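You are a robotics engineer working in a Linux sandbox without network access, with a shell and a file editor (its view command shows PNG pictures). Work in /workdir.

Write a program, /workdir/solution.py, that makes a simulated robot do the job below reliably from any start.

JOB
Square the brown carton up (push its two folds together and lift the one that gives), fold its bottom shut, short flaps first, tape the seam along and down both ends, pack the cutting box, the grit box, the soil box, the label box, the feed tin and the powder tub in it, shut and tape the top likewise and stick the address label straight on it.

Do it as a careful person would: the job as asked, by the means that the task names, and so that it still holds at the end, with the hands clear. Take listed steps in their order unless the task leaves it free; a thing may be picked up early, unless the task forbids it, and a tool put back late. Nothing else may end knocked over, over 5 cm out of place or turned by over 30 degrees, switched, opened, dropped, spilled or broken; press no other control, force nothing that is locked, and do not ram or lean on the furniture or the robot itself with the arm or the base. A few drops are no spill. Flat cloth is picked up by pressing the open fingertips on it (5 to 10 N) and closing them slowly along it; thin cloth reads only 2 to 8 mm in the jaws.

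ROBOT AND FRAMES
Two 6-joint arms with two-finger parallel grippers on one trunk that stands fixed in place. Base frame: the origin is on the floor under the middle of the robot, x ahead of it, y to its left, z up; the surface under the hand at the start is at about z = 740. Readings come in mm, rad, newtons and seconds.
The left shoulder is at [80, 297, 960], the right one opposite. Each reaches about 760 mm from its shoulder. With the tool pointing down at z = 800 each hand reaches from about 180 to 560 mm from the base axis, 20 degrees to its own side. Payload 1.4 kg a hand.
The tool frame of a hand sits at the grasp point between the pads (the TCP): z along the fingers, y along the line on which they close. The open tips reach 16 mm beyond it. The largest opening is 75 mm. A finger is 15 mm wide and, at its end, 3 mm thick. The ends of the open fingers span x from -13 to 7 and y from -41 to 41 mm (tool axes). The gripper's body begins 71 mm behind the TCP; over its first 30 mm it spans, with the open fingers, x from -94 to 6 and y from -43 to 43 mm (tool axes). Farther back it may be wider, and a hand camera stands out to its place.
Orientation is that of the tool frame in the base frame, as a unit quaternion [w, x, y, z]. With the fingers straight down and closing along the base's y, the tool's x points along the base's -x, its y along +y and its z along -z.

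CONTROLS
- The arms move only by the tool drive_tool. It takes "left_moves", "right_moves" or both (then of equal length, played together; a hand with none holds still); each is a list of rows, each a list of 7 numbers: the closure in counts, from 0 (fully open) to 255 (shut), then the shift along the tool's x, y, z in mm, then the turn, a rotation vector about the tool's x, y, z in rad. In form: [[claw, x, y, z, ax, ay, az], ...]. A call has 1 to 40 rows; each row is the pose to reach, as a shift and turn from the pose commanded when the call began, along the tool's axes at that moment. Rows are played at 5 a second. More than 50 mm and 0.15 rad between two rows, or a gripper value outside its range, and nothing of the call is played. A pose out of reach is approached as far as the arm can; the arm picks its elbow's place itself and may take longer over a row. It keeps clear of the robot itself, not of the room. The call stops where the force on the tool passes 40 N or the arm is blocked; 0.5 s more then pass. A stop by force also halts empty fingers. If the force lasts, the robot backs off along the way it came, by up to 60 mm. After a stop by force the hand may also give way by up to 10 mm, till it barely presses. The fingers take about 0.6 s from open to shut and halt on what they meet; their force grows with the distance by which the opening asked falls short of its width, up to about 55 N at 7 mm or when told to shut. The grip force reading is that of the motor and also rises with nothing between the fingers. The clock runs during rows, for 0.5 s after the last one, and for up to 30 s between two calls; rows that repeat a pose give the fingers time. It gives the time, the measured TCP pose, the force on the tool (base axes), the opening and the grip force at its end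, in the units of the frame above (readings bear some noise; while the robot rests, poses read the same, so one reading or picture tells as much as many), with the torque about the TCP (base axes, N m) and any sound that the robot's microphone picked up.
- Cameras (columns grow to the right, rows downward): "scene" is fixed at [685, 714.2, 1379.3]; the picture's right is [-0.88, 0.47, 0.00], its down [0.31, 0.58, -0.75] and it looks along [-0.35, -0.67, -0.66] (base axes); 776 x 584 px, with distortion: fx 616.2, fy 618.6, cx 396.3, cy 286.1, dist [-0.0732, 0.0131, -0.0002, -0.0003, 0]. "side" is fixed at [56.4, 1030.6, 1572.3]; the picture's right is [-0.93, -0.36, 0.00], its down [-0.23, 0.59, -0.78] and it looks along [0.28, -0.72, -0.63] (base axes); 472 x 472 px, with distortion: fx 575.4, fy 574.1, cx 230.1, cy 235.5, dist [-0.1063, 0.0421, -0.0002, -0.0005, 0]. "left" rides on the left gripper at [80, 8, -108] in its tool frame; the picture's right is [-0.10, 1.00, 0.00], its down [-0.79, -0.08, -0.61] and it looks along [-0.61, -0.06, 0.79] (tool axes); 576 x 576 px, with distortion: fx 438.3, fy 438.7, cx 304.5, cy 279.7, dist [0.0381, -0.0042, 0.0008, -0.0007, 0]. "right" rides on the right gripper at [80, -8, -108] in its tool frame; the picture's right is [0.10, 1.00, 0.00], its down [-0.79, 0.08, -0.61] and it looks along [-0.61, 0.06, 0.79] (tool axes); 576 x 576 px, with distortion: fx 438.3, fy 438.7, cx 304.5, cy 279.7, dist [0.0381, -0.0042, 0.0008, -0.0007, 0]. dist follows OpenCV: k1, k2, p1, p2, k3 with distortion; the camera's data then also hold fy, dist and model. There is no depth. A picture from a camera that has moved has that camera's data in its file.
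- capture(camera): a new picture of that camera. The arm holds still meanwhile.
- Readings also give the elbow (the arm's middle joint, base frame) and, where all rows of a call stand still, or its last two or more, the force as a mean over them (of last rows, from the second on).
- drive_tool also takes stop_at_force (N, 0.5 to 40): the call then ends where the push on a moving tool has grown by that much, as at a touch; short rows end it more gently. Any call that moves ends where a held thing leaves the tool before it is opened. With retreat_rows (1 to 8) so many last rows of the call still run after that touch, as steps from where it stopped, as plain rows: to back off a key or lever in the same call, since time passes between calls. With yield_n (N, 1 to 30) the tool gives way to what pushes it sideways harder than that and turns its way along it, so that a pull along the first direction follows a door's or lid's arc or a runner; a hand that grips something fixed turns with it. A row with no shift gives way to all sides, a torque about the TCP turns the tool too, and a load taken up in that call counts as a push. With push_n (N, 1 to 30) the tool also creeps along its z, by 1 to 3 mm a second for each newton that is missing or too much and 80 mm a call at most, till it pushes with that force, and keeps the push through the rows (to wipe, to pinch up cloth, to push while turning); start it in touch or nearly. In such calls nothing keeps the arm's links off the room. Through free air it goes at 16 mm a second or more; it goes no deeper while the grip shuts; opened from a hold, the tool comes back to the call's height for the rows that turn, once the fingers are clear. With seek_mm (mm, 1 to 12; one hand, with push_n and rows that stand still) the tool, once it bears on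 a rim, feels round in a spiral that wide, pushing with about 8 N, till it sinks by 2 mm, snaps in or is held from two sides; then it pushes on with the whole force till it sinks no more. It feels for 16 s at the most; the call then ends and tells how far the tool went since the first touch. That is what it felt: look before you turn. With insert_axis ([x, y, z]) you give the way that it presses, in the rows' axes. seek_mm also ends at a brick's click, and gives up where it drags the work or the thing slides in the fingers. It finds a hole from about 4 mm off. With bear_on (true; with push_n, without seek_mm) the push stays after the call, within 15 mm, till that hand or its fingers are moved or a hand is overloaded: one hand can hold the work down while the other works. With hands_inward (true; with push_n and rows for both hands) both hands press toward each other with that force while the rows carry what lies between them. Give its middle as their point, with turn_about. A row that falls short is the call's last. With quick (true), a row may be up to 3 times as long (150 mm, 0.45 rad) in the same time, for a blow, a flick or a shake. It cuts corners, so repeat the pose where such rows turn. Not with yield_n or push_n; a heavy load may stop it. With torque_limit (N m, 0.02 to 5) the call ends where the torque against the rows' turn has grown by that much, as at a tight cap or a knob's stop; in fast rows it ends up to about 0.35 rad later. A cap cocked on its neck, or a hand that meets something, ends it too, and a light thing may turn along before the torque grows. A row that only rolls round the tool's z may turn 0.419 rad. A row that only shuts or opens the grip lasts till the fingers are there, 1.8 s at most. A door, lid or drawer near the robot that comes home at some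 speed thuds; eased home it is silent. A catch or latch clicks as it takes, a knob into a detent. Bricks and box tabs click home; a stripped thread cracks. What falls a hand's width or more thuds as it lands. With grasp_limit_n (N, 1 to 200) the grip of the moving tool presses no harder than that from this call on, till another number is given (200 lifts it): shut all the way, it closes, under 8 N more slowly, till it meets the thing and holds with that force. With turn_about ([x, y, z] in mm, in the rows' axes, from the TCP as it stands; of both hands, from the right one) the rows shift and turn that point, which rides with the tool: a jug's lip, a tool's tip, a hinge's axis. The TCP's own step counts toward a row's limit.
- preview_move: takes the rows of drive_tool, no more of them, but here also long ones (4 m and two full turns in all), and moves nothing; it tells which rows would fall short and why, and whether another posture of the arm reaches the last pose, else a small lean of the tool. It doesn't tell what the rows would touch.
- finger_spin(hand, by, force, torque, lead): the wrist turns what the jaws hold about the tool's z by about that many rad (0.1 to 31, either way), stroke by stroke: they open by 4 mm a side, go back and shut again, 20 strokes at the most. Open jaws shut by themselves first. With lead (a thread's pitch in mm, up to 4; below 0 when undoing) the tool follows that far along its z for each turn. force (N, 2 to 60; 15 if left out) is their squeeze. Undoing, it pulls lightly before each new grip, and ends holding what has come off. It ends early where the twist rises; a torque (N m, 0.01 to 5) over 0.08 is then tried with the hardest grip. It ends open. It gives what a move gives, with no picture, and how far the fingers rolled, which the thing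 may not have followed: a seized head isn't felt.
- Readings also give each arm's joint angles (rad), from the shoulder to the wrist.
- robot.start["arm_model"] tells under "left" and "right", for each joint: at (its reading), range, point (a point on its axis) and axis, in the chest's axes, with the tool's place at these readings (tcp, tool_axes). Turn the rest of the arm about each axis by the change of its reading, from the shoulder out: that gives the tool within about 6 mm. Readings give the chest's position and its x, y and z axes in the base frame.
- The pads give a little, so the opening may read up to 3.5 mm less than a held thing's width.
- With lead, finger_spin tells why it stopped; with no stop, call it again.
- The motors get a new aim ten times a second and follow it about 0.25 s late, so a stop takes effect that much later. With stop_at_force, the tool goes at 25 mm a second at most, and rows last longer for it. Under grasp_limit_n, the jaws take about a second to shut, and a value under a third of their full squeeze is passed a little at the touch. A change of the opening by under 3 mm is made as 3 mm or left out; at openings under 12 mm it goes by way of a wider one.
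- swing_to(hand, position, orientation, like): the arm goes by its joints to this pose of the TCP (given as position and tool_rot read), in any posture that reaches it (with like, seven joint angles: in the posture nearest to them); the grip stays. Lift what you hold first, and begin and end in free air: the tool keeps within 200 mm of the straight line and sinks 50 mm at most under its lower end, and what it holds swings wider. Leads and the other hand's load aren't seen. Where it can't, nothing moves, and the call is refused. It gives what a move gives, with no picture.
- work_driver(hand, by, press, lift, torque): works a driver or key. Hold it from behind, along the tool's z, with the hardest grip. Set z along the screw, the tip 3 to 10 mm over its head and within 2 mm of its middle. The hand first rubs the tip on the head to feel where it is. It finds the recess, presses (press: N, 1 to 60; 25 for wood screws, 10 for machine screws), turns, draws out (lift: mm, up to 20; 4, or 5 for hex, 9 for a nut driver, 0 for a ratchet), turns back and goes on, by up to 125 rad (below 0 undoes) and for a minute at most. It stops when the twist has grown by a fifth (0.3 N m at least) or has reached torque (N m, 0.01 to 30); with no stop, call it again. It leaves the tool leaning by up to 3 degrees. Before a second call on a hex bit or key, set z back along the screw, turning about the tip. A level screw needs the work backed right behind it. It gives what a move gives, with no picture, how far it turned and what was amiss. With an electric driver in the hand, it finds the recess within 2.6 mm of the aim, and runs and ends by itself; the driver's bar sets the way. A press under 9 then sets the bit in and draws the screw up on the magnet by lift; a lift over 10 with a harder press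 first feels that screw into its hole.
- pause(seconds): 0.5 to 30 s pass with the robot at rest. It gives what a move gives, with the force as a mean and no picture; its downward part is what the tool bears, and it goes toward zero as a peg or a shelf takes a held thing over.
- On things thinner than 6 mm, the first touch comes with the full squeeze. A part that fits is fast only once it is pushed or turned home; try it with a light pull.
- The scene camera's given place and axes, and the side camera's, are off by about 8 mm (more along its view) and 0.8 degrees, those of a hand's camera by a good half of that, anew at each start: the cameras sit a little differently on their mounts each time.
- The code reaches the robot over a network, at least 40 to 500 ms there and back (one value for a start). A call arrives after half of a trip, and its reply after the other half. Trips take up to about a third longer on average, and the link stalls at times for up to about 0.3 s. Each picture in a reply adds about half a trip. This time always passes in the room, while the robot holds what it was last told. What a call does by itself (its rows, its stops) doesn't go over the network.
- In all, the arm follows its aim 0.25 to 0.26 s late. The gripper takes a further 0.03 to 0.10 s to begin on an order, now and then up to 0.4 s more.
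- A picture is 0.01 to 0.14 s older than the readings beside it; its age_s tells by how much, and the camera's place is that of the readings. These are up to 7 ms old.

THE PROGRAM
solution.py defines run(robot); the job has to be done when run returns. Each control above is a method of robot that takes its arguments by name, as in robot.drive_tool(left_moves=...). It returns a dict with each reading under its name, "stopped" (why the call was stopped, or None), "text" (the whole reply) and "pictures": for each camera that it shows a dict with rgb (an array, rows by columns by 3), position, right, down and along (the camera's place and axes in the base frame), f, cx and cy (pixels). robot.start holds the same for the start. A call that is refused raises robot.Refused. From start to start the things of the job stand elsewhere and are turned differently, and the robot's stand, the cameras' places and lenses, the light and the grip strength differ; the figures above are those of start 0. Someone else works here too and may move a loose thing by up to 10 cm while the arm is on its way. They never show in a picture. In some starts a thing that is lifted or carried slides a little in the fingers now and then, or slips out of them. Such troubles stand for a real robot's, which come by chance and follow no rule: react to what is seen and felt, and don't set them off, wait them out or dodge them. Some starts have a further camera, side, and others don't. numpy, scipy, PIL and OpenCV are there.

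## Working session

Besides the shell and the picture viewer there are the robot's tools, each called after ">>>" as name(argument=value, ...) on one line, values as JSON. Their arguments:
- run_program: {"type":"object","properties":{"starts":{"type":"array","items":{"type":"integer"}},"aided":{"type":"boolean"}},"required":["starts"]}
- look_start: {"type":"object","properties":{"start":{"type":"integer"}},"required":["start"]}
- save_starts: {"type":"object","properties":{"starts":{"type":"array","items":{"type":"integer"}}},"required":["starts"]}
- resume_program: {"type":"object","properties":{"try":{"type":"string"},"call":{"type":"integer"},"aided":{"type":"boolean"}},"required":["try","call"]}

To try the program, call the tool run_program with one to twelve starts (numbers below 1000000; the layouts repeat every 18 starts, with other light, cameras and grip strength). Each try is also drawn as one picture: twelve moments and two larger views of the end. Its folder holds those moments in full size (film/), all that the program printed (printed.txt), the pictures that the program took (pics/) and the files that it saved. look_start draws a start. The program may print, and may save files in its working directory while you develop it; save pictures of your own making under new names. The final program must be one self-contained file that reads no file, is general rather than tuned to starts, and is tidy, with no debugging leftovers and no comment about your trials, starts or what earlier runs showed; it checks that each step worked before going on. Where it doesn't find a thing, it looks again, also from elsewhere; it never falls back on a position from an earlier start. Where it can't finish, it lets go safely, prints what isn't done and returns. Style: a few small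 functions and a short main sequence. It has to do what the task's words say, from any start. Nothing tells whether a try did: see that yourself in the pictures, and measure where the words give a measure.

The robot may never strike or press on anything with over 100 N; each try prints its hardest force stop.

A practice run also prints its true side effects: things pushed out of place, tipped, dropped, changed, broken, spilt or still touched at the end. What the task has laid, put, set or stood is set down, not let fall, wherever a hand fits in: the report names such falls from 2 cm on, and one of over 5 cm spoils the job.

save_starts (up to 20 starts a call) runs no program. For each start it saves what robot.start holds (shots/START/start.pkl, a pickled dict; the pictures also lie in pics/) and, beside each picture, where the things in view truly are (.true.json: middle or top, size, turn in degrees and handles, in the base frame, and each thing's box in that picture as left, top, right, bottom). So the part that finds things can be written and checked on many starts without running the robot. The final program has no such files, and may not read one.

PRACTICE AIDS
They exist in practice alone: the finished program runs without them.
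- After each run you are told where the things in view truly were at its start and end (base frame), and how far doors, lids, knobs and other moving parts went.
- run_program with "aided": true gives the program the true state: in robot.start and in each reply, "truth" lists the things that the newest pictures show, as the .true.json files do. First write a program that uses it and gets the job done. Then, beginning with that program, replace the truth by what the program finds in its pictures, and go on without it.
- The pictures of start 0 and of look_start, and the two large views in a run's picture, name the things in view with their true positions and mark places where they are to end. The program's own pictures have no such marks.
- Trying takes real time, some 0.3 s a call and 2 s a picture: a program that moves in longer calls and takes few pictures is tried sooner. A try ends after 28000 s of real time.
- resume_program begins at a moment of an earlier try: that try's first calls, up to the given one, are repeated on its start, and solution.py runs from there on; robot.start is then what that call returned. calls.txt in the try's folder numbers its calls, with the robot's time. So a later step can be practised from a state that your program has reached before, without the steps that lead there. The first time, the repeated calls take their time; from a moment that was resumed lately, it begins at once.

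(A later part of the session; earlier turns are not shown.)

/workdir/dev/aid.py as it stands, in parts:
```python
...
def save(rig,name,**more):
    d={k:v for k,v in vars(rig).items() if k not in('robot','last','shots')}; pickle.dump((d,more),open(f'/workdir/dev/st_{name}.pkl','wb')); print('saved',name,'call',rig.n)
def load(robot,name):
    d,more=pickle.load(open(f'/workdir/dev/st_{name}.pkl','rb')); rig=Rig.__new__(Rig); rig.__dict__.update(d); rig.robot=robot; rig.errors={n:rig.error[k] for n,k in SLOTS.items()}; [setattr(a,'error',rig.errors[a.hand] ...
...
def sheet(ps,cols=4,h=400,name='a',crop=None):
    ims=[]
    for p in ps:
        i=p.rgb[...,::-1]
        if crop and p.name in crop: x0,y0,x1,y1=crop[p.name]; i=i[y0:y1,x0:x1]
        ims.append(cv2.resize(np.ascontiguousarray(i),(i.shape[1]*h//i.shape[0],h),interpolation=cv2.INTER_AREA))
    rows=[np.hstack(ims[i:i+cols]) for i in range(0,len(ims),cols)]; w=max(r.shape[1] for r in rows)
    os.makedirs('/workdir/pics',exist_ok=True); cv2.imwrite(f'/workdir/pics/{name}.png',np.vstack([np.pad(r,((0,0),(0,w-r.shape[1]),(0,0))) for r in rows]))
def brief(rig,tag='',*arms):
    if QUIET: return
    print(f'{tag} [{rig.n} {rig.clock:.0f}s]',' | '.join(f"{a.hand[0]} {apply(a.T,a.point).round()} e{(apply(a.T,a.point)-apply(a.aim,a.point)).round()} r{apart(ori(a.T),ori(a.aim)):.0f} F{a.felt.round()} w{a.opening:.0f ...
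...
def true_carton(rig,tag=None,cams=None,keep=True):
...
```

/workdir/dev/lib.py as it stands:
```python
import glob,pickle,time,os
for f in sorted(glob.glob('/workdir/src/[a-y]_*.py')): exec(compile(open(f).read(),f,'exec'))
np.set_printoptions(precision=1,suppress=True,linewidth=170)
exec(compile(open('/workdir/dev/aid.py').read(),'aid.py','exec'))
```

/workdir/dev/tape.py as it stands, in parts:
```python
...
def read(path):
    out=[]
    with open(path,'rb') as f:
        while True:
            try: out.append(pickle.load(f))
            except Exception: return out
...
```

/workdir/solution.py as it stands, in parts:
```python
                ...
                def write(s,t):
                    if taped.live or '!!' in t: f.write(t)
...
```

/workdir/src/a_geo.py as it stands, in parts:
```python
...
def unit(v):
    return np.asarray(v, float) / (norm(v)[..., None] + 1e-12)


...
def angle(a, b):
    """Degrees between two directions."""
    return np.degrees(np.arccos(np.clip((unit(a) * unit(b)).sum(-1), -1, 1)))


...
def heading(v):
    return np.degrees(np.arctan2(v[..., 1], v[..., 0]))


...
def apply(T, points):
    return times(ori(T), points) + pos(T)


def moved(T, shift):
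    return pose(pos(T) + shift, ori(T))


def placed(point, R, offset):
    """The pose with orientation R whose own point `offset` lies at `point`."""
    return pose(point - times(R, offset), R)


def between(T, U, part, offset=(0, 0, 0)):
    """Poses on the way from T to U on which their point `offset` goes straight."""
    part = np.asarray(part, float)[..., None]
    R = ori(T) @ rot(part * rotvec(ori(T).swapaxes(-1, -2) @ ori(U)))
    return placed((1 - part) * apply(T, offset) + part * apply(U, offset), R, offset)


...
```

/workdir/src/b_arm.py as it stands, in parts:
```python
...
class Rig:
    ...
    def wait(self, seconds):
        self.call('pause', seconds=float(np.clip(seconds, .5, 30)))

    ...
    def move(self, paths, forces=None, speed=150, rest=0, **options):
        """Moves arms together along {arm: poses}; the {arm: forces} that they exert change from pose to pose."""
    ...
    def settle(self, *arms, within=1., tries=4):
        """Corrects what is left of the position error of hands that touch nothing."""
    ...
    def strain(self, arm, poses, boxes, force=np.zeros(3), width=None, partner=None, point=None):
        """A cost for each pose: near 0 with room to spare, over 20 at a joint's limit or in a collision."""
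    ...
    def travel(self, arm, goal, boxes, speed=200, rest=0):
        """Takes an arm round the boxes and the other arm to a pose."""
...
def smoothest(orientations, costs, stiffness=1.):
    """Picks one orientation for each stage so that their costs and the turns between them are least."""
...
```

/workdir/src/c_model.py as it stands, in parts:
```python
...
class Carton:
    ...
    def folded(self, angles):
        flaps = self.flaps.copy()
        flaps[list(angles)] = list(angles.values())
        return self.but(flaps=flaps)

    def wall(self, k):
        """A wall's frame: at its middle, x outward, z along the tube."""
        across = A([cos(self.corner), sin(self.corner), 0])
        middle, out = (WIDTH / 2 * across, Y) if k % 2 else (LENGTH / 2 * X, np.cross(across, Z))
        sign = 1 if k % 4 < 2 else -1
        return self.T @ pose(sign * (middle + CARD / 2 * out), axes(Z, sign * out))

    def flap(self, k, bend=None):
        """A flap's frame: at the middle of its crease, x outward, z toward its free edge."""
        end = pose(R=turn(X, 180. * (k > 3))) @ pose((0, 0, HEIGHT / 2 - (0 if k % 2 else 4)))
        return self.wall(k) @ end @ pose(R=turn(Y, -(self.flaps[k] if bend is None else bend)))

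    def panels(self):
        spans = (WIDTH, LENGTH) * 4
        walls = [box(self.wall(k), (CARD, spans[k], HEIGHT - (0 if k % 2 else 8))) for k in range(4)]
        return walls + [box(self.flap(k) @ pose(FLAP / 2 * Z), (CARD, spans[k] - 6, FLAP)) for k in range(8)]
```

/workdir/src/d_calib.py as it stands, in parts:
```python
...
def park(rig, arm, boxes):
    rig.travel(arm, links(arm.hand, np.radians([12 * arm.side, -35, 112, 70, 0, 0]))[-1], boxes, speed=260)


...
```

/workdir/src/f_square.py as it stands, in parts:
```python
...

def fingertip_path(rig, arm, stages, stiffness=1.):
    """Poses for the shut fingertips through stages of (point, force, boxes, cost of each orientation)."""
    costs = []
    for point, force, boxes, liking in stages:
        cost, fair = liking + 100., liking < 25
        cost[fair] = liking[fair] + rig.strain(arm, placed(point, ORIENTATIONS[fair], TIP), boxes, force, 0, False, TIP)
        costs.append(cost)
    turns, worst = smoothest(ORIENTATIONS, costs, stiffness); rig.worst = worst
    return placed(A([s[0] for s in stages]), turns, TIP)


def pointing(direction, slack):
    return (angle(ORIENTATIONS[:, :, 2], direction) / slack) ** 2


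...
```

```bash
cd /workdir; cat dev/log*.txt | cut -c1-200
```

```text
tape 074158_0 replays 0
path right 2.8 [(40, 29, -172), (40, 29, -172), (20, 20, -176), (-12, 26, 178), (-12, 26, 178), (-12, 26, 178)]
fold 0 20 [75 93s] at [295. -25. 876.] x [100.  -5.  -0.] z [  0.   0. 100.] corner 91 [ 2.  0.  0.  0.  0.  0.  0. -0.]
 [75 93s] r [463. -25. 977.] e[ -4.  -3. -12.] r2 F[7. 3. 1.] w0
fold 0 70 [77 95s] at [285. -22. 876.] x [100.  -3.   0.] z [ -0.   0. 100.] corner 90 [10.  0.  0.  0.  0.  0.  0. -0.]
 [77 95s] r [439. -30. 957.] e[10. -0.  9.] r3 F[3. 0. 2.] w0
fold 0 120 [79 96s] at [286. -18. 876.] x [100.  -3.  -0.] z [  0.  -0. 100.] corner 90 [-7.  0.  0.  0.  0.  4.  0. -3.]
 [79 96s] r [471. -21. 961.] e[34.  7. 66.] r12 F[-0. -2. 16.] w0
released [82 98s] at [286. -23. 876.] x [100.  -3.  -0.] z [  0.   0. 100.] corner 91 [1. 0. 0. 0. 0. 4. 0. 0.]
later [85 107s] at [286. -23. 876.] x [100.  -3.  -0.] z [  0.   0. 100.] corner 91 [1. 0. 0. 0. 0. 4. 0. 0.]
path right 2.6 [(20, 20, -176), (20, 20, -176), (20, 20, -176), (20, 20, -176), (20, 20, -176), (20, 20, -176)]
fold 2 20 [88 113s] at [312. -23. 876.] x [100.  -4.  -0.] z [  0.  -0. 100.] corner 90 [1. 0. 4. 0. 0. 0. 0. 0.]
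 [88 113s] r [190. -18. 993.] e[3. 2. 4.] r1 F[-3. -2.  0.] w0
fold 2 70 [90 115s] at [358. -20. 876.] x [100.  -2.  -0.] z [  0.   0. 100.] corner 91 [ 1.  0. 11.  0.  0.  2.  0. -1.]
 [90 115s] r [231. -16. 956.] e[4. 4. 9.] r2 F[-2.  1.  7.] w0
fold 2 120 [92 117s] at [409. -18. 876.] x [100.   1.   0.] z [ -0.  -0. 100.] corner 91 [ 1.  0.  1.  0.  0.  2.  0. -1.]
 [92 117s] r [219. -21. 891.] e[ 1. -1. -3.] r1 F[ 0. -1.  2.] w0
released [96 127s] at [409. -18. 876.] x [100.   1.   0.] z [ -0.  -0. 100.] corner 91 [ 1.  0.  1.  0.  0.  2.  0. -1.]
later [99 136s] at [409. -18. 876.] x [100.   1.   0.] z [ -0.  -0. 100.] corner 91 [ 1.  0.  1.  0.  0.  2.  0. -1.]
end [102 140s] at [409. -18. 876.] x [100.   1.   0.] z [ -0.  -0. 100.] corner 91 [ 1.  0.  1.  0.  0.  2.  0. -1.]
saved short call 102
```

```bash
cd /workdir; python3 - <<'E'
s=open('src/f_square.py').read()
a=s.index('def fingertip_path'); z=s.index('def pointing')
s=s[:a]+'''def fingertip_path(rig, arm, stages, stiffness=1., partner=None):
    """Poses for the shut fingertips through stages of (point, force, boxes, cost of each orientation)."""
    costs = []
    for i, (point, force, boxes, liking) in enumerate(stages):
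        cost, fair = liking + 100., liking < 25
        cost[fair] = liking[fair] + rig.strain(arm, placed(point, ORIENTATIONS[fair], TIP), boxes, force, 0,
                                               False if partner is None else partner[i], TIP)
        costs.append(cost)
    turns, rig.worst = smoothest(ORIENTATIONS, costs, stiffness)
    return placed(A([s[0] for s in stages]), turns, TIP)


'''+s[z:]
open('src/f_square.py','w').write(s)
E
cd dev; cat >> aid.py <<'E'
def dirs(p): return [(int(heading(T[:3,2])),int(angle(T[:3,2],-Z)),int(heading(T[:3,0]))) for T in p]
def dummy(name):
    d,more=pickle.load(open(f'/workdir/dev/st_{name}.pkl','rb')); rig=Rig.__new__(Rig); rig.__dict__.update(d); rig.errors={n:rig.error[k] for n,k in SLOTS.items()}; [setattr(a,'error',rig.errors[a.hand]) for a in rig.arms]; return rig,Record(**more)
E
cat > fl.py <<'E'
from lib import *
def pair(rig,c,ks,angles,radii,room,push=2.,off=25):
    st={}
    for arm,k in zip(rig.arms,ks):
        st[arm]=[]; arm.width=0; arm.point=TIP
        for a,r in zip(angles,radii):
            cc=c.folded({j:a for j in ks}); F=cc.flap(k); side=F[:3,1]*np.sign(F[1,1])*arm.side*off*(abs(F[1,1])>.5)
            st[arm].append((apply(F,(CARD/2,0,r))+side,-push*F[:3,0],room+cc.panels(),pointing(unit(-F[:3,0]-1.2*Z-.7*arm.side*Y),45)))
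    L,R=rig.arms; pl=fingertip_path(rig,L,st[L])
    for _ in range(2):
        pr=fingertip_path(rig,R,st[R],partner=pl); w=rig.worst; pl=fingertip_path(rig,L,st[L],partner=pr)
    print('paths',ks,round(rig.worst,1),dirs(pl),round(w,1),dirs(pr))
    return {L:pl,R:pr},{a:A([s[1] for s in st[a]]) for a in st}
if __name__=='__main__':
    rig,m=dummy('short')
    for ks in ((0,2),(2,0)): pair(rig,m.c,ks,(-3,20,45,70,95,125),(72,70,66,62,58,52),m.room)
    pair(rig,m.c,(1,3),(-3,20,45,70,90),(72,70,66,62,58),m.room)
E
time python3 fl.py
```

```text
paths (0, 2) 6.0 [(-44, 30, 91), (-44, 30, 91), (-64, 23, 90), (-64, 23, 90), (-64, 23, 90), (-97, 28, 101)] 2.3 [(15, 47, -109), (15, 47, -109), (15, 47, -109), (15, 47, -109), (15, 47, -109), (7, 33, -118)]
paths (2, 0) 1.7 [(-24, 37, 95), (-24, 37, 95), (-24, 37, 95), (-24, 37, 95), (-24, 37, 95), (-12, 26, 102)] 8.1 [(40, 29, -75), (40, 29, -75), (40, 29, -75), (40, 29, -75), (72, 24, -68), (105, 18, -51)]
paths (1, 3) 0.3 [(-77, 35, 79), (-77, 35, 79), (-77, 35, 79), (-77, 35, 79), (-77, 35, 79)] 0.3 [(80, 41, -173), (80, 41, -173), (80, 41, -173), (80, 41, -173), (80, 41, -173)]
real	0m3.687s
user	0m5.088s
sys	0m0.307s
```

```bash
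cd /workdir/dev; cat > exp.py <<'E'
from fl import *
REPLAY=False
def run(robot):
    rig,m=load(robot,'short'); room=m.room; c=m.c
    angles=(-3,20,45,70,95,125); p,f=pair(rig,c,(0,2),angles,(72,70,66,62,58,52),room)
    for arm in rig.arms: rig.travel(arm,moved(p[arm][0],-15*unit(f[arm][0])),room+c.panels())
    def go(i,**k): rig.move({a:p[a][i] for a in p},{a:f[a][i] for a in p},speed=60,**k)
    for i in ((0,2),(2,4),(4,6)):
        go(slice(*i)); true_carton(rig,f'fold {angles[i[1]-1]}',('scene',),i[1]==6); brief(rig)
    for hold in (0,10,25):
        if hold: go(slice(3,6)); rig.wait(hold); brief(rig)
        go(slice(4,1,-1)); c=true_carton(rig,f'released {hold}',('scene',),keep=False); rig.wait(6); c=true_carton(rig,'later',('scene',),keep=False)
    rig.move({a:moved(a.aim,90*Z) for a in p},{a:0*Z for a in p})
    for a in p: park(rig,a,room+c.panels())
    c=true_carton(rig,'end'); save(rig,'short2',c=c,room=room); sheet(rig.shots[:2],2,350,crop={'scene':(100,0,600,380)})
E
rm -f log*
```

```text
(no output)
```

>>> resume_program(try="042_start0", call=102, aided=true)

```text
start 0: the program ran to its end; ended at 231 s after 29 calls; force stops 0; side effects: none; picture: runs/043_start0/film.png
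truly, at the start (base frame, mm): brown carton middle [429.0, 21.0, 742.0], turned -90.0 degrees; cutting box middle [272.0, 385.0, 760.0], turned 95.0 degrees; brown carton inside top [384.0, 21.0, 828.0], turned -90.0 degrees; grit box middle [316.0, 240.0, 759.0], turned 174.0 degrees; soil box middle [412.0, 363.0, 760.0], turned -18.0 degrees; label box middle [443.0, 209.0, 752.0], turned 26.0 degrees; feed tin middle [526.0, 367.0, 759.0], turned 14.0 degrees; powder tub middle [561.0, 184.0, 760.0], turned 93.0 degrees; address label middle [611.0, -191.0, 815.0], turned -98.0 degrees; brown carton front bottom flap middle [335.0, 22.0, 742.0], turned to 0.0 degrees (shut 90.0, open 0.0); brown carton left bottom flap middle [339.0, 57.0, 749.0], turned to 0.0 degrees (shut 90.0, open 0.0); brown carton back bottom flap middle [334.0, -148.0, 752.0], turned to 0.0 degrees (shut 90.0, open 0.0); brown carton left wall middle [429.0, 56.0, 749.0], turned to 2.0 degrees (shut 90.0, open 0.0); brown carton back wall middle [428.0, -149.0, 752.0], turned to 178.0 degrees (shut 90.0, open 0.0); brown carton left top flap middle [519.0, 56.0, 749.0], turned to 0.0 degrees (shut 90.0, open 0.0); brown carton front top flap middle [523.0, 21.0, 742.0], turned to 0.0 degrees (shut 90.0, open 0.0)
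truly, at the end (base frame, mm): brown carton middle [388.0, -196.0, 876.0], turned 4.0 degrees; cutting box middle [272.0, 385.0, 760.0], turned 95.0 degrees; grit box middle [316.0, 240.0, 759.0], turned 174.0 degrees; soil box middle [412.0, 363.0, 760.0], turned -18.0 degrees; label box middle [443.0, 209.0, 752.0], turned 26.0 degrees; feed tin middle [526.0, 367.0, 759.0], turned 14.0 degrees; powder tub middle [561.0, 184.0, 760.0], turned 93.0 degrees; address label middle [611.0, -191.0, 815.0], turned -98.0 degrees; brown carton front bottom flap middle [388.0, -199.0, 970.0], turned to -4.7 degrees (shut 90.0, open 0.0); brown carton left bottom flap middle [250.0, -120.0, 966.0], turned to 1.1 degrees (shut 90.0, open 0.0); brown carton left wall middle [249.0, -120.0, 876.0], turned to 97.4 degrees (shut 90.0, open 0.0); brown carton back bottom flap middle [353.0, -25.0, 970.0], turned to -1.0 degrees (shut 90.0, open 0.0); brown carton front top flap middle [388.0, -195.0, 783.0], turned to 1.4 degrees (shut 90.0, open 0.0); brown carton left top flap middle [248.0, -121.0, 787.0], turned to -1.2 degrees (shut 90.0, open 0.0); brown carton right bottom flap middle [485.0, -103.0, 966.0], turned to 9.0 degrees (shut 90.0, open 0.0); green tape gun middle [395.0, -446.0, 769.0], turned 19.0 degrees
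truly, parts that move: brown carton front bottom flap turns from 90 (shut) to 0 (open) degrees: 0 at the start, -11.6 to 0.1 on the way, -4.7 at the end; brown carton left bottom flap turns from 90 (shut) to 0 (open) degrees: 0 at the start, 0 to 12.8 on the way, 1.1 at the end; brown carton back bottom flap turns from 90 (shut) to 0 (open) degrees: 0 at the start, -8 to 0.1 on the way, -1 at the end; brown carton left wall turns from 90 (shut) to 0 (open) degrees: 2 at the start, 2 to 103.3 on the way, 97.4 at the end; brown carton back wall turns from 90 (shut) to 0 (open) degrees: 178 at the start, 45 to 178 on the way, 82.6 at the end; brown carton left top flap turns from 90 (shut) to 0 (open) degrees: 0 at the start, -3.3 to 0.2 on the way, -1.2 at the end; brown carton front top flap turns from 90 (shut) to 0 (open) degrees: 0 at the start, -3.3 to 1.4 on the way, 1.4 at the end; brown carton back top flap turns from 90 (shut) to 0 (open) degrees: 0.3 at the start, 0.1 to 3.6 on the way, 1.5 at the end
```

```bash
cd /workdir; cat dev/log*.txt | grep -v paths| cut -c1-200
```

```text
tape 074401_0 replays 0
fold 20 [106 150s] at [408. -15. 876.] x [100.   5.  -0.] z [  0.   0. 100.] corner 103 [16. -0. 11. -2.  0.  2.  0. -1.]
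 [106 150s] l [516.   8. 993.] e[9. 0. 4.] r2 F[11. -3.  4.] w0 | r [307. -48. 984.] e[-3. -4. -5.] r2 F[-5. -3. -0.] w0
fold 70 [108 152s] at [412.  16. 876.] x [ 99. -17.  -0.] z [  0.   0. 100.] corner 126 [ 21.  -2.   6. -12.   0.   2.   0.  -1.]
 [108 152s] l [510.   4. 987.] e[38. -2. 41.] r11 F[ 4.  1. 12.] w0 | r [338. -47. 946.] e[-7. -3.  1.] r2 F[-5. -2.  7.] w0
fold 125 [110 154s] at [417.  23. 876.] x [ 98. -22.  -0.] z [  0.  -0. 100.] corner 130 [ 18.  -6.  11. -11.   0.   2.   0.  -1.]
 [110 154s] l [528.   3. 942.] e[42. -3. 47.] r12 F[-3.  5.  8.] w0 | r [342. -35. 929.] e[11.  8. 34.] r6 F[-7. -6. 12.] w0
released 0 [112 156s] at [387.   6. 877.] x [ 98. -18.  -0.] z [  0.  -0. 100.] corner 135 [14. -1.  4. -9.  0.  2.  0. -1.]
later [114 163s] at [387.   6. 876.] x [ 98. -18.  -0.] z [  0.   0. 100.] corner 135 [14. -1.  4. -9.  0.  2.  0. -1.]
 [116 176s] l [519.  10. 922.] e[33.  3. 28.] r8 F[-2.  3.  5.] w0 | r [339. -33. 929.] e[ 8. 10. 34.] r5 F[-8. -4. 14.] w0
released 10 [118 179s] at [392.  -3. 877.] x [ 96. -27.  -0.] z [  0.   0. 100.] corner 135 [14. -1.  3. -9.  0.  2. -1. -1.]
later [120 186s] at [392.  -3. 877.] x [ 96. -28.   0.] z [ -0.   0. 100.] corner 135 [14. -1.  3. -9.  0.  2. -1. -1.]
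 [122 214s] l [512.   7. 945.] e[26.  1. 51.] r10 F[-4.  3. 12.] w0 | r [343. -29. 929.] e[12. 15. 35.] r6 F[-6. -2. 12.] w0
released 25 [124 216s] at [392.  -6. 879.] x [ 95. -31.  -0.] z [  1.   3. 100.] corner 135 [14. -1.  3. -9.  0.  2. -1. -1.]
later [126 223s] at [392.  -6. 879.] x [ 95. -31.  -0.] z [  1.   3. 100.] corner 135 [14. -1.  3. -9.  0.  2. -1. -1.]
end [131 231s] at [ 370. -111.  876.] x [100.   8.   0.] z [ -0.   0. 100.] corner 97 [ 9. -1.  1. -5.  0.  2. -1.  1.]
saved short2 call 131
```

```bash
cd /workdir/dev; cat > exp.py <<'E'
from fl import *
REPLAY=False
def run(robot):
    rig,m=load(robot,'short'); room=m.room; c=m.c
    angles=(-1,15,30,45,60,75,90,105,120); p,f=pair(rig,c,(0,2),angles,(74,74,73,72,70,68,66,62,58),room,5,0)
    for arm in rig.arms: rig.travel(arm,moved(p[arm][0],-15*unit(f[arm][0])),room+c.panels())
    rig.move({a:p[a][0] for a in p}); rig.settle(*rig.arms)
    def go(i,k=1,**o): rig.move({a:p[a][i] for a in p},{a:k*f[a][i] for a in p},speed=60,**o)
    for i in range(len(angles)):
        go(i); c=true_carton(rig,f'fold {angles[i]}',('scene',),i==8); print('      ',[(apply(inv(c.flap(k)),apply(a.T,TIP)).round().tolist(),(ori(c.flap(k)).T@a.felt).round().tolist()) for a,k in zip(rig.arms,(0,2))])
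        if abs(c.corner-90)>15: return
    for hold in (0,10,25):
        if hold: go(slice(3,9)); rig.wait(hold)
        go(slice(7,1,-1),.3); c=true_carton(rig,f'released {hold}',('scene',),keep=False); rig.wait(6); c=true_carton(rig,'later',('scene',),keep=False)
    rig.move({a:moved(a.aim,90*Z) for a in p},{a:0*Z for a in p})
    for a in p: park(rig,a,room+c.panels())
    c=true_carton(rig,'end'); save(rig,'short2',c=c,room=room); sheet(rig.shots[:2],2,350,crop={'scene':(100,0,600,380)})
E
rm -f log*
```

```text
(no output)
```

>>> resume_program(try="042_start0", call=102, aided=true)

```text
start 0: the program ran to its end; ended at 258 s after 46 calls; force stops 0; side effects: none; picture: runs/044_start0/film.png
truly, at the start (base frame, mm): brown carton middle [429.0, 21.0, 742.0], turned -90.0 degrees; cutting box middle [272.0, 385.0, 760.0], turned 95.0 degrees; brown carton inside top [384.0, 21.0, 828.0], turned -90.0 degrees; grit box middle [316.0, 240.0, 759.0], turned 174.0 degrees; soil box middle [412.0, 363.0, 760.0], turned -18.0 degrees; label box middle [443.0, 209.0, 752.0], turned 26.0 degrees; feed tin middle [526.0, 367.0, 759.0], turned 14.0 degrees; powder tub middle [561.0, 184.0, 760.0], turned 93.0 degrees; address label middle [611.0, -191.0, 815.0], turned -98.0 degrees; brown carton front bottom flap middle [335.0, 22.0, 742.0], turned to 0.0 degrees (shut 90.0, open 0.0); brown carton left bottom flap middle [339.0, 57.0, 749.0], turned to 0.0 degrees (shut 90.0, open 0.0); brown carton back bottom flap middle [334.0, -148.0, 752.0], turned to 0.0 degrees (shut 90.0, open 0.0); brown carton left wall middle [429.0, 56.0, 749.0], turned to 2.0 degrees (shut 90.0, open 0.0); brown carton back wall middle [428.0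, -149.0, 752.0], turned to 178.0 degrees (shut 90.0, open 0.0); brown carton left top flap middle [519.0, 56.0, 749.0], turned to 0.0 degrees (shut 90.0, open 0.0); brown carton front top flap middle [523.0, 21.0, 742.0], turned to 0.0 degrees (shut 90.0, open 0.0)
truly, at the end (base frame, mm): brown carton middle [403.0, -116.0, 876.0], turned -1.0 degrees; cutting box middle [272.0, 385.0, 760.0], turned 95.0 degrees; grit box middle [316.0, 240.0, 759.0], turned 174.0 degrees; soil box middle [412.0, 363.0, 760.0], turned -18.0 degrees; label box middle [443.0, 209.0, 752.0], turned 26.0 degrees; feed tin middle [526.0, 367.0, 759.0], turned 14.0 degrees; powder tub middle [561.0, 184.0, 760.0], turned 93.0 degrees; address label middle [611.0, -191.0, 815.0], turned -98.0 degrees; brown carton front bottom flap middle [403.0, -117.0, 970.0], turned to -1.3 degrees (shut 90.0, open 0.0); brown carton back bottom flap middle [411.0, 58.0, 970.0], turned to -1.4 degrees (shut 90.0, open 0.0); brown carton left bottom flap middle [327.0, -30.0, 933.0], turned to 77.3 degrees (shut 90.0, open 0.0); green tape gun middle [395.0, -446.0, 769.0], turned 19.0 degrees; brown carton left wall middle [285.0, -28.0, 876.0], turned to 87.8 degrees (shut 90.0, open 0.0); brown carton back wall middle [411.0, 57.0, 876.0], turned to 92.2 degrees (shut 90.0, open 0.0); brown carton front top flap middle [403.0, -115.0, 783.0], turned to 1.8 degrees (shut 90.0, open 0.0); brown carton left top flap middle [285.0, -28.0, 787.0], turned to 0.2 degrees (shut 90.0, open 0.0)
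truly, parts that move: brown carton front bottom flap turns from 90 (shut) to 0 (open) degrees: 0 at the start, -2.2 to 0.1 on the way, -1.3 at the end; brown carton left bottom flap turns from 90 (shut) to 0 (open) degrees: 0 at the start, 0 to 127.7 on the way, 77.3 at the end; brown carton back bottom flap turns from 90 (shut) to 0 (open) degrees: 0 at the start, -2.8 to 0.1 on the way, -1.4 at the end; brown carton left wall turns from 90 (shut) to 0 (open) degrees: 2 at the start, 2 to 91.2 on the way, 87.8 at the end; brown carton back wall turns from 90 (shut) to 0 (open) degrees: 178 at the start, 88.8 to 178 on the way, 92.2 at the end; brown carton left top flap turns from 90 (shut) to 0 (open) degrees: 0 at the start, 0 to 0.2 on the way, 0.2 at the end; brown carton front top flap turns from 90 (shut) to 0 (open) degrees: 0 at the start, -1.4 to 1.8 on the way, 1.8 at the end; brown carton right bottom flap turns from 90 (shut) to 0 (open) degrees: 1.6 at the start, 1.5 to 128.5 on the way, 77.7 at the end
```

```bash
cd /workdir; cat dev/log*.txt | cut -c1-200 | sed 's/\.0//g; s/z \[[^]]*\]//'
```

```text
tape 074547_0 replays 0
paths (0, 2) 5.6 [(-77, 35, 42), (-77, 35, 42), (-77, 35, 42), (-64, 23, 54), (-64, 23, 54), (-32, 16, 48), (-32, 16, 48), (-32, 16, 31), (-32, 16, 31)] 7.4 [(23, 59, -86), (23, 59, -86), (23, 59, -86
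fold -1 [111 157s] at [399. -25. 876.] x [100.   1.  -0.]  corner 90 [13.  0.  5.  0.  0.  2.  0. -1.]
       [([14, 7, 73], [-2, 3, -2]), ([-4, -1, 81], [3, -1, -0])]
fold 15 [113 158s] at [401. -26. 876.] x [100.   1.   0.]  corner 88 [27.  0. 19.  0.  0.  2.  0. -1.]
       [([12, 7, 71], [11, -2, 0]), ([-2, -9, 78], [5, -0, 0])]
fold 30 [115 160s] at [406. -27. 876.] x [100.   1.  -0.]  corner 85 [43. -1. 29. -0.  0.  2.  0. -1.]
       [([8, 7, 70], [7, -1, -2]), ([1, -16, 73], [6, 1, 2])]
fold 45 [117 161s] at [406. -27. 876.] x [100.   1.  -0.]  corner 85 [51. -2. 48. -2.  0.  2.  0. -1.]
       [([6, 8, 71], [4, 1, -1]), ([4, -16, 72], [6, -1, 1])]
fold 60 [119 163s] at [407. -28. 876.] x [100.   0.  -0.]  corner 87 [68. -3. 64. -2.  0.  2.  0. -1.]
       [([5, 7, 70], [7, -2, -4]), ([7, -16, 71], [6, 2, -1])]
fold 75 [121 164s] at [407. -28. 876.] x [100.  -0.   0.]  corner 88 [83. -2. 83. -2.  0.  2.  0. -1.]
       [([5, 7, 69], [4, 0, 0]), ([10, -16, 67], [6, -1, -0])]
fold 90 [123 166s] at [407. -28. 876.] x [100.  -0.   0.]  corner 88 [100.  -2.  83.  -2.   0.   2.   0.  -1.]
       [([3, 7, 69], [2, -3, -4]), ([-13, -13, 63], [3, -3, -0])]
fold 105 [125 167s] at [407. -28. 876.] x [100.  -0.   0.]  corner 88 [116.  -2.  83.  -2.   0.   2.   0.  -1.]
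       [([3, 12, 69], [2, -4, -3]), ([-21, -14, 57], [5, -2, 1])]
fold 120 [127 169s] at [407. -28. 876.] x [100.  -0.   0.]  corner 88 [127.  -2.  83.  -2.   0.   2.   0.  -1.]
       [([2, 12, 69], [5, 2, 4]), ([-30, -14, 50], [5, 1, 1])]
released 0 [129 174s] at [407. -28. 876.] x [100.  -0.  -0.]  corner 88 [67. -2. 68. -2.  0.  2.  0. -1.]
later [131 180s] at [407. -28. 876.] x [100.  -0.  -0.]  corner 88 [67. -2. 68. -2.  0.  2.  0. -1.]
released 10 [135 200s] at [405. -28. 876.] x [100.  -1.  -0.]  corner 88 [78. -1. 77. -1.  0.  2.  0. -1.]
later [137 207s] at [405. -28. 876.] x [100.  -1.  -0.]  corner 88 [78. -1. 77. -1.  0.  2.  0. -1.]
released 25 [141 242s] at [407. -30. 876.] x [100.  -1.  -0.]  corner 88 [78. -1. 77. -1.  0.  2.  0. -1.]
later [143 248s] at [407. -30. 876.] x [100.  -1.  -0.]  corner 88 [78. -1. 77. -1.  0.  2.  0. -1.]
end [148 258s] at [407. -29. 876.] x [100.  -1.  -0.]  corner 88 [78. -1. 77. -1.  0.  2.  0.  2.]
saved short2 call 148
```

```bash
cd /workdir/dev; cat > exp.py <<'E'
from fl import *
REPLAY=False
def run(robot):
    rig,m=load(robot,'short2'); room=m.room; c=m.c
    angles=(-1,10,20,30,45,60,75,90); p,f=pair(rig,c,(1,3),angles,(74,74,73,72,68,62,56,50),room,5,0)
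    for arm in rig.arms: rig.travel(arm,moved(p[arm][0],-15*unit(f[arm][0])),room+c.panels())
    rig.move({a:p[a][0] for a in p}); rig.settle(*rig.arms)
    def go(i,k=1,**o): rig.move({a:p[a][i] for a in p},{a:k*f[a][i] for a in p},speed=60,**o)
    for i in range(len(angles)):
        go(i,1+i/14); c=true_carton(rig,f'fold {angles[i]}',None,i in(2,7)); print('      ',[(apply(inv(c.flap(k)),apply(a.T,TIP)).round().tolist(),(ori(c.flap(k)).T@a.felt).round().tolist()) for a,k in zip(rig.arms,(1,3))])
        if abs(c.corner-90)>15: break
    save(rig,'long',c=c,room=room); sheet(rig.shots,4,300,crop={'scene':(100,0,600,380),'side':(100,0,400,300)})
E
rm -f log*
```

```text
(no output)
```

>>> resume_program(try="044_start0", call=148, aided=true)

```text
start 0: the program ran to its end; ended at 284 s after 31 calls; force stops 0; side effects: pk carton back bottom is still touched; pk carton front bottom is still touched; picture: runs/045_start0/film.png
truly, at the start (base frame, mm): brown carton middle [429.0, 21.0, 742.0], turned -90.0 degrees; cutting box middle [272.0, 385.0, 760.0], turned 95.0 degrees; brown carton inside top [384.0, 21.0, 828.0], turned -90.0 degrees; grit box middle [316.0, 240.0, 759.0], turned 174.0 degrees; soil box middle [412.0, 363.0, 760.0], turned -18.0 degrees; label box middle [443.0, 209.0, 752.0], turned 26.0 degrees; feed tin middle [526.0, 367.0, 759.0], turned 14.0 degrees; powder tub middle [561.0, 184.0, 760.0], turned 93.0 degrees; address label middle [611.0, -191.0, 815.0], turned -98.0 degrees; brown carton front bottom flap middle [335.0, 22.0, 742.0], turned to 0.0 degrees (shut 90.0, open 0.0); brown carton left bottom flap middle [339.0, 57.0, 749.0], turned to 0.0 degrees (shut 90.0, open 0.0); brown carton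 back bottom flap middle [334.0, -148.0, 752.0], turned to 0.0 degrees (shut 90.0, open 0.0); brown carton left wall middle [429.0, 56.0, 749.0], turned to 2.0 degrees (shut 90.0, open 0.0); brown carton back wall middle [428.0, -149.0, 752.0], turned to 178.0 degrees (shut 90.0, open 0.0); brown carton left top flap middle [519.0, 56.0, 749.0], turned to 0.0 degrees (shut 90.0, open 0.0); brown carton front top flap middle [523.0, 21.0, 742.0], turned to 0.0 degrees (shut 90.0, open 0.0)
truly, at the end (base frame, mm): brown carton middle [404.0, -111.0, 876.0], turned -2.0 degrees; cutting box middle [272.0, 385.0, 760.0], turned 95.0 degrees; grit box middle [316.0, 240.0, 759.0], turned 174.0 degrees; soil box middle [412.0, 363.0, 760.0], turned -18.0 degrees; label box middle [443.0, 209.0, 752.0], turned 26.0 degrees; feed tin middle [526.0, 367.0, 759.0], turned 14.0 degrees; powder tub middle [561.0, 184.0, 760.0], turned 93.0 degrees; address label middle [611.0, -191.0, 815.0], turned -98.0 degrees; brown carton front bottom flap middle [404.0, -102.0, 969.0], turned to 12.6 degrees (shut 90.0, open 0.0); brown carton back bottom flap middle [410.0, 53.0, 969.0], turned to 12.4 degrees (shut 90.0, open 0.0); brown carton back wall middle [410.0, 62.0, 876.0], turned to 90.1 degrees (shut 90.0, open 0.0); brown carton left bottom flap middle [327.0, -22.0, 932.0], turned to 78.5 degrees (shut 90.0, open 0.0); brown carton right bottom flap middle [486.0, -27.0, 932.0], turned to 78.5 degrees (shut 90.0, open 0.0); brown carton back top flap middle [410.0, 61.0, 783.0], turned to 1.8 degrees (shut 90.0, open 0.0); brown carton front top flap middle [404.0, -112.0, 783.0], turned to -0.5 degrees (shut 90.0, open 0.0); brown carton left wall middle [285.0, -20.0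, 876.0], turned to 89.9 degrees (shut 90.0, open 0.0)
truly, parts that move: brown carton front bottom flap turns from 90 (shut) to 0 (open) degrees: 0 at the start, -2.2 to 12.6 on the way, 12.6 at the end; brown carton left bottom flap turns from 90 (shut) to 0 (open) degrees: 0 at the start, 0 to 127.7 on the way, 78.5 at the end; brown carton back bottom flap turns from 90 (shut) to 0 (open) degrees: 0 at the start, -2.8 to 12.4 on the way, 12.4 at the end; brown carton left wall turns from 90 (shut) to 0 (open) degrees: 2 at the start, 2 to 91.2 on the way, 89.9 at the end; brown carton back wall turns from 90 (shut) to 0 (open) degrees: 178 at the start, 88.8 to 178 on the way, 90.1 at the end; brown carton left top flap turns from 90 (shut) to 0 (open) degrees: 0 at the start, 0 to 0.2 on the way, 0.2 at the end; brown carton front top flap turns from 90 (shut) to 0 (open) degrees: 0 at the start, -1.4 to 1.8 on the way, -0.5 at the end; brown carton right bottom flap turns from 90 (shut) to 0 (open) degrees: 1.6 at the start, 1.5 to 128.5 on the way, 78.5 at the end
```

```bash
cd /workdir; cat dev/log*.txt | cut -c1-200 | sed 's/\.0//g; s/z \[[^]]*\]//'
```

```text
tape 074927_0 replays 0
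paths (1, 3) 0.3 [(-89, 44, 46), (-89, 44, 46), (-89, 44, 46), (-89, 44, 46), (-89, 44, 46), (-89, 44, 46), (-89, 44, 46), (-89, 44, 46)] 0.3 [(80, 41, -52), (80, 41, -52), (80, 41, -52), (80, 41, -52
fold -1 [158 274s] at [407. -27. 876.] x [100.  -3.   0.]  corner 90 [78.  9. 77.  9.  0.  2.  0.  1.]
       [([5, 1, 79], [4, -1, 0]), ([7, -3, 78], [4, 0, -0])]
fold 10 [161 276s] at [407. -27. 876.] x [100.  -3.   0.]  corner 90 [78. 11. 78. 11.  0.  2.  0.  1.]
       [([5, -5, 75], [7, 4, -2]), ([6, -1, 74], [7, -3, -1])]
fold 20 [164 277s] at [407. -27. 876.] x [100.  -3.   0.]  corner 90 [78. 11. 78. 11.  0.  2.  0.  1.]
       [([4, -7, 66], [12, 2, -1]), ([6, -3, 61], [10, 2, 0])]
fold 30 [167 278s] at [407. -27. 876.] x [100.  -3.   0.]  corner 90 [78. 12. 78. 11.  0.  2.  0.  1.]
       [([4, -4, 44], [12, -0, 1]), ([6, -4, 44], [11, 2, 2])]
fold 45 [170 280s] at [407. -26. 876.] x [100.  -3.   0.]  corner 90 [78. 11. 78. 12.  0.  1.  0.  0.]
       [([3, 3, 19], [14, -1, 2]), ([5, -10, 23], [16, -1, 3])]
fold 60 [173 281s] at [407. -26. 876.] x [100.  -3.   0.]  corner 90 [78. 12. 78. 12.  0.  1.  0.  0.]
       [([2, 1, 10], [18, -1, 9]), ([5, -8, 20], [21, -1, 12])]
fold 75 [176 282s] at [407. -25. 876.] x [100.  -3.   0.]  corner 90 [78. 12. 78. 12.  0.  1.  0. -0.]
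       [([2, -2, 4], [21, 2, 12]), ([4, -4, 15], [23, -3, 14])]
fold 90 [179 284s] at [407. -25. 876.] x [100.  -3.   0.]  corner 90 [78. 12. 78. 13.  0.  2.  0. -0.]
       [([2, -6, -0], [19, 4, 14]), ([3, 0, 4], [20, -2, 16])]
saved long call 179
```

View /workdir/pics/a.png

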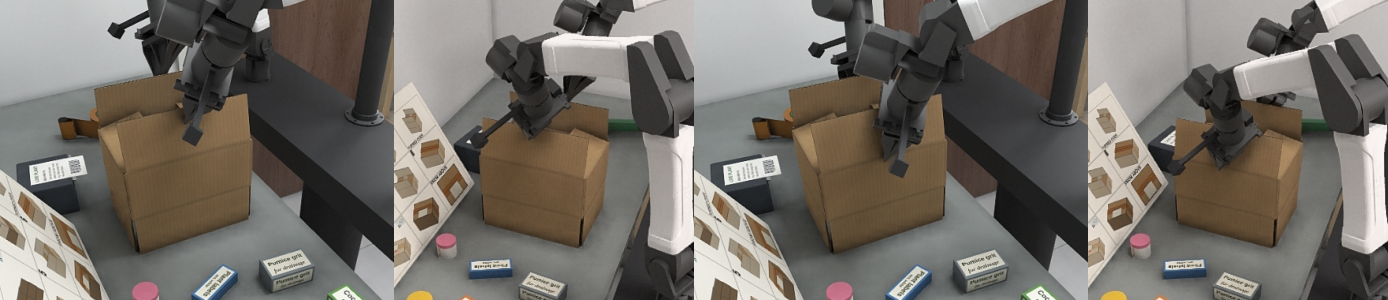

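```bash
cd /workdir/dev; cat > exp.py <<'E'
from fl import *
REPLAY=False
def run(robot):
    rig,m=load(robot,'short2'); room=m.room; c=m.c; P={};F={}
    for arm,k in zip(rig.arms,(1,3)):
        W=c.wall(k); n=W[:3,0]; arm.width=0; arm.point=TIP
        P[arm]=fingertip_path(rig,arm,[(apply(W,(CARD/2,0,z)),-12*n,room+c.panels(),pointing(-n-.5*Z,20)) for z in (45,-40)],50); F[arm]=-n; print(dirs(P[arm]))
        rig.travel(arm,moved(P[arm][0],20*n),room+c.panels())
    def slide(force,off):
        rig.move({a:moved(P[a][0],-off*F[a]) for a in P},{a:0*Z for a in P}); rig.move({a:moved(P[a][0],-off*F[a]) for a in P},{a:force*F[a] for a in P})
        for u in (0,.2,.4,.6,.8,1):
            rig.move({a:moved(between(*P[a],u),-off*F[a]) for a in P},speed=30,rest=2)
            print(force,u,[((apply(a.T,TIP)-apply(a.aim,TIP)).round().tolist(),a.felt.round(1).tolist()) for a in P])
        rig.move({a:[a.aim,moved(a.aim,-20*F[a])] for a in P},{a:0*Z for a in P}); rig.move({a:moved(P[a][0],-20*F[a]) for a in P})
    slide(0,20); slide(15,0); true_carton(rig,'end')
E
rm -f log*
```

```text
(no output)
```

>>> resume_program(try="044_start0", call=148, aided=true)

```text
start 0: the program ran to its end; ended at 295 s after 24 calls; force stops 0; side effects: none; picture: runs/046_start0/film.png
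truly, at the start (base frame, mm): brown carton middle [429.0, 21.0, 742.0], turned -90.0 degrees; cutting box middle [272.0, 385.0, 760.0], turned 95.0 degrees; brown carton inside top [384.0, 21.0, 828.0], turned -90.0 degrees; grit box middle [316.0, 240.0, 759.0], turned 174.0 degrees; soil box middle [412.0, 363.0, 760.0], turned -18.0 degrees; label box middle [443.0, 209.0, 752.0], turned 26.0 degrees; feed tin middle [526.0, 367.0, 759.0], turned 14.0 degrees; powder tub middle [561.0, 184.0, 760.0], turned 93.0 degrees; address label middle [611.0, -191.0, 815.0], turned -98.0 degrees; brown carton front bottom flap middle [335.0, 22.0, 742.0], turned to 0.0 degrees (shut 90.0, open 0.0); brown carton left bottom flap middle [339.0, 57.0, 749.0], turned to 0.0 degrees (shut 90.0, open 0.0); brown carton back bottom flap middle [334.0, -148.0, 752.0], turned to 0.0 degrees (shut 90.0, open 0.0); brown carton left wall middle [429.0, 56.0, 749.0], turned to 2.0 degrees (shut 90.0, open 0.0); brown carton back wall middle [428.0, -149.0, 752.0], turned to 178.0 degrees (shut 90.0, open 0.0); brown carton left top flap middle [519.0, 56.0, 749.0], turned to 0.0 degrees (shut 90.0, open 0.0); brown carton front top flap middle [523.0, 21.0, 742.0], turned to 0.0 degrees (shut 90.0, open 0.0)
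truly, at the end (base frame, mm): brown carton middle [395.0, -115.0, 876.0], turned -5.0 degrees; cutting box middle [272.0, 385.0, 760.0], turned 95.0 degrees; grit box middle [316.0, 240.0, 759.0], turned 174.0 degrees; soil box middle [412.0, 363.0, 760.0], turned -18.0 degrees; label box middle [443.0, 209.0, 752.0], turned 26.0 degrees; feed tin middle [526.0, 367.0, 759.0], turned 14.0 degrees; powder tub middle [561.0, 184.0, 760.0], turned 93.0 degrees; address label middle [611.0, -191.0, 815.0], turned -98.0 degrees; brown carton back bottom flap middle [417.0, 59.0, 970.0], turned to -1.3 degrees (shut 90.0, open 0.0); brown carton front bottom flap middle [395.0, -116.0, 970.0], turned to -1.3 degrees (shut 90.0, open 0.0); brown carton back wall middle [417.0, 58.0, 876.0], turned to 92.5 degrees (shut 90.0, open 0.0); brown carton left bottom flap middle [326.0, -24.0, 933.0], turned to 77.2 degrees (shut 90.0, open 0.0); brown carton right bottom flap middle [485.0, -34.0, 932.0], turned to 77.6 degrees (shut 90.0, open 0.0); brown carton front top flap middle [395.0, -114.0, 783.0], turned to 1.5 degrees (shut 90.0, open 0.0); brown carton back top flap middle [417.0, 58.0, 783.0], turned to -0.2 degrees (shut 90.0, open 0.0); brown carton left wall middle [284.0, -18.0, 876.0], turned to 87.5 degrees (shut 90.0, open 0.0)
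truly, parts that move: brown carton front bottom flap turns from 90 (shut) to 0 (open) degrees: 0 at the start, -1.3 to 0 on the way, -1.3 at the end; brown carton left bottom flap turns from 90 (shut) to 0 (open) degrees: 0 at the start, 0 to 77.3 on the way, 77.2 at the end; brown carton back bottom flap turns from 90 (shut) to 0 (open) degrees: 0 at the start, -1.4 to 0 on the way, -1.3 at the end; brown carton left wall turns from 90 (shut) to 0 (open) degrees: 2 at the start, 2 to 87.8 on the way, 87.5 at the end; brown carton back wall turns from 90 (shut) to 0 (open) degrees: 178 at the start, 92.2 to 178 on the way, 92.5 at the end; brown carton left top flap turns from 90 (shut) to 0 (open) degrees: 0 at the start, 0 to 0.2 on the way, 0.2 at the end; brown carton front top flap turns from 90 (shut) to 0 (open) degrees: 0 at the start, 0 to 1.8 on the way, 1.5 at the end; brown carton right bottom flap turns from 90 (shut) to 0 (open) degrees: 77.7 at the start, 77.6 to 77.7 on the way, 77.6 at the end
```

```bash
cd /workdir; cat dev/log*.txt | cut -c1-200 | sed 's/\.0//g; s/z \[[^]]*\]//'
```

```text
tape 075051_0 replays 0
[(-94, 62, -104), (-94, 62, -104)]
[(95, 64, 67), (95, 64, 67)]
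0 0 [([1, 0, -1], [-1.5, 0.6, 0.2]), ([0, -0, -1], [-2.6, 1, -1])]
0 0.2 [([-1, 0, -1], [0.3, 0.7, 2.3]), ([-2, 1, -0], [0.1, -0.9, 1.1])]
0 0.4 [([-2, 0, -2], [0.2, 0, 1.6]), ([-3, 2, -1], [-0.8, 0.7, 1])]
0 0.6 [([-2, 0, -1], [0, 0.3, 0.4]), ([-1, 2, -0], [0.4, -0.8, 1.5])]
0 0.8 [([-2, 0, -1], [0.1, -0.4, 2.2]), ([-2, 2, -0], [0.3, 0.7, 1.2])]
0 1 [([-2, -0, -1], [-0.3, 0.1, 1.4]), ([-3, 2, -1], [-2.8, 0.4, 0.5])]
15 0 [([0, -0, -1], [2, 14.5, -2]), ([-1, -2, -2], [0.1, -16.3, -0.9])]
15 0.2 [([1, -1, 16], [0.4, 16.7, 3.1]), ([-1, -2, 1], [-0.6, -15.6, 0.5])]
15 0.4 [([4, -2, 32], [0.3, 16.9, 5.4]), ([1, -2, 1], [-1.6, -16.4, 0.6])]
15 0.6 [([2, -4, 33], [0.9, 14, 3]), ([-5, 1, -7], [-1.1, -13.6, -2.4])]
15 0.8 [([3, -4, 34], [1.2, 13.7, 5.1]), ([-8, 2, -11], [-2.1, -14.1, -2.2])]
15 1 [([3, -5, 34], [0.6, 14.1, 4.7]), ([-9, 2, -11], [-3.3, -13.6, -3.1])]
end [172 295s] at [406. -29. 876.] x [100.  -8.   0.]  corner 88 [78. -1. 77. -1.  0. -0.  0.  2.]
```

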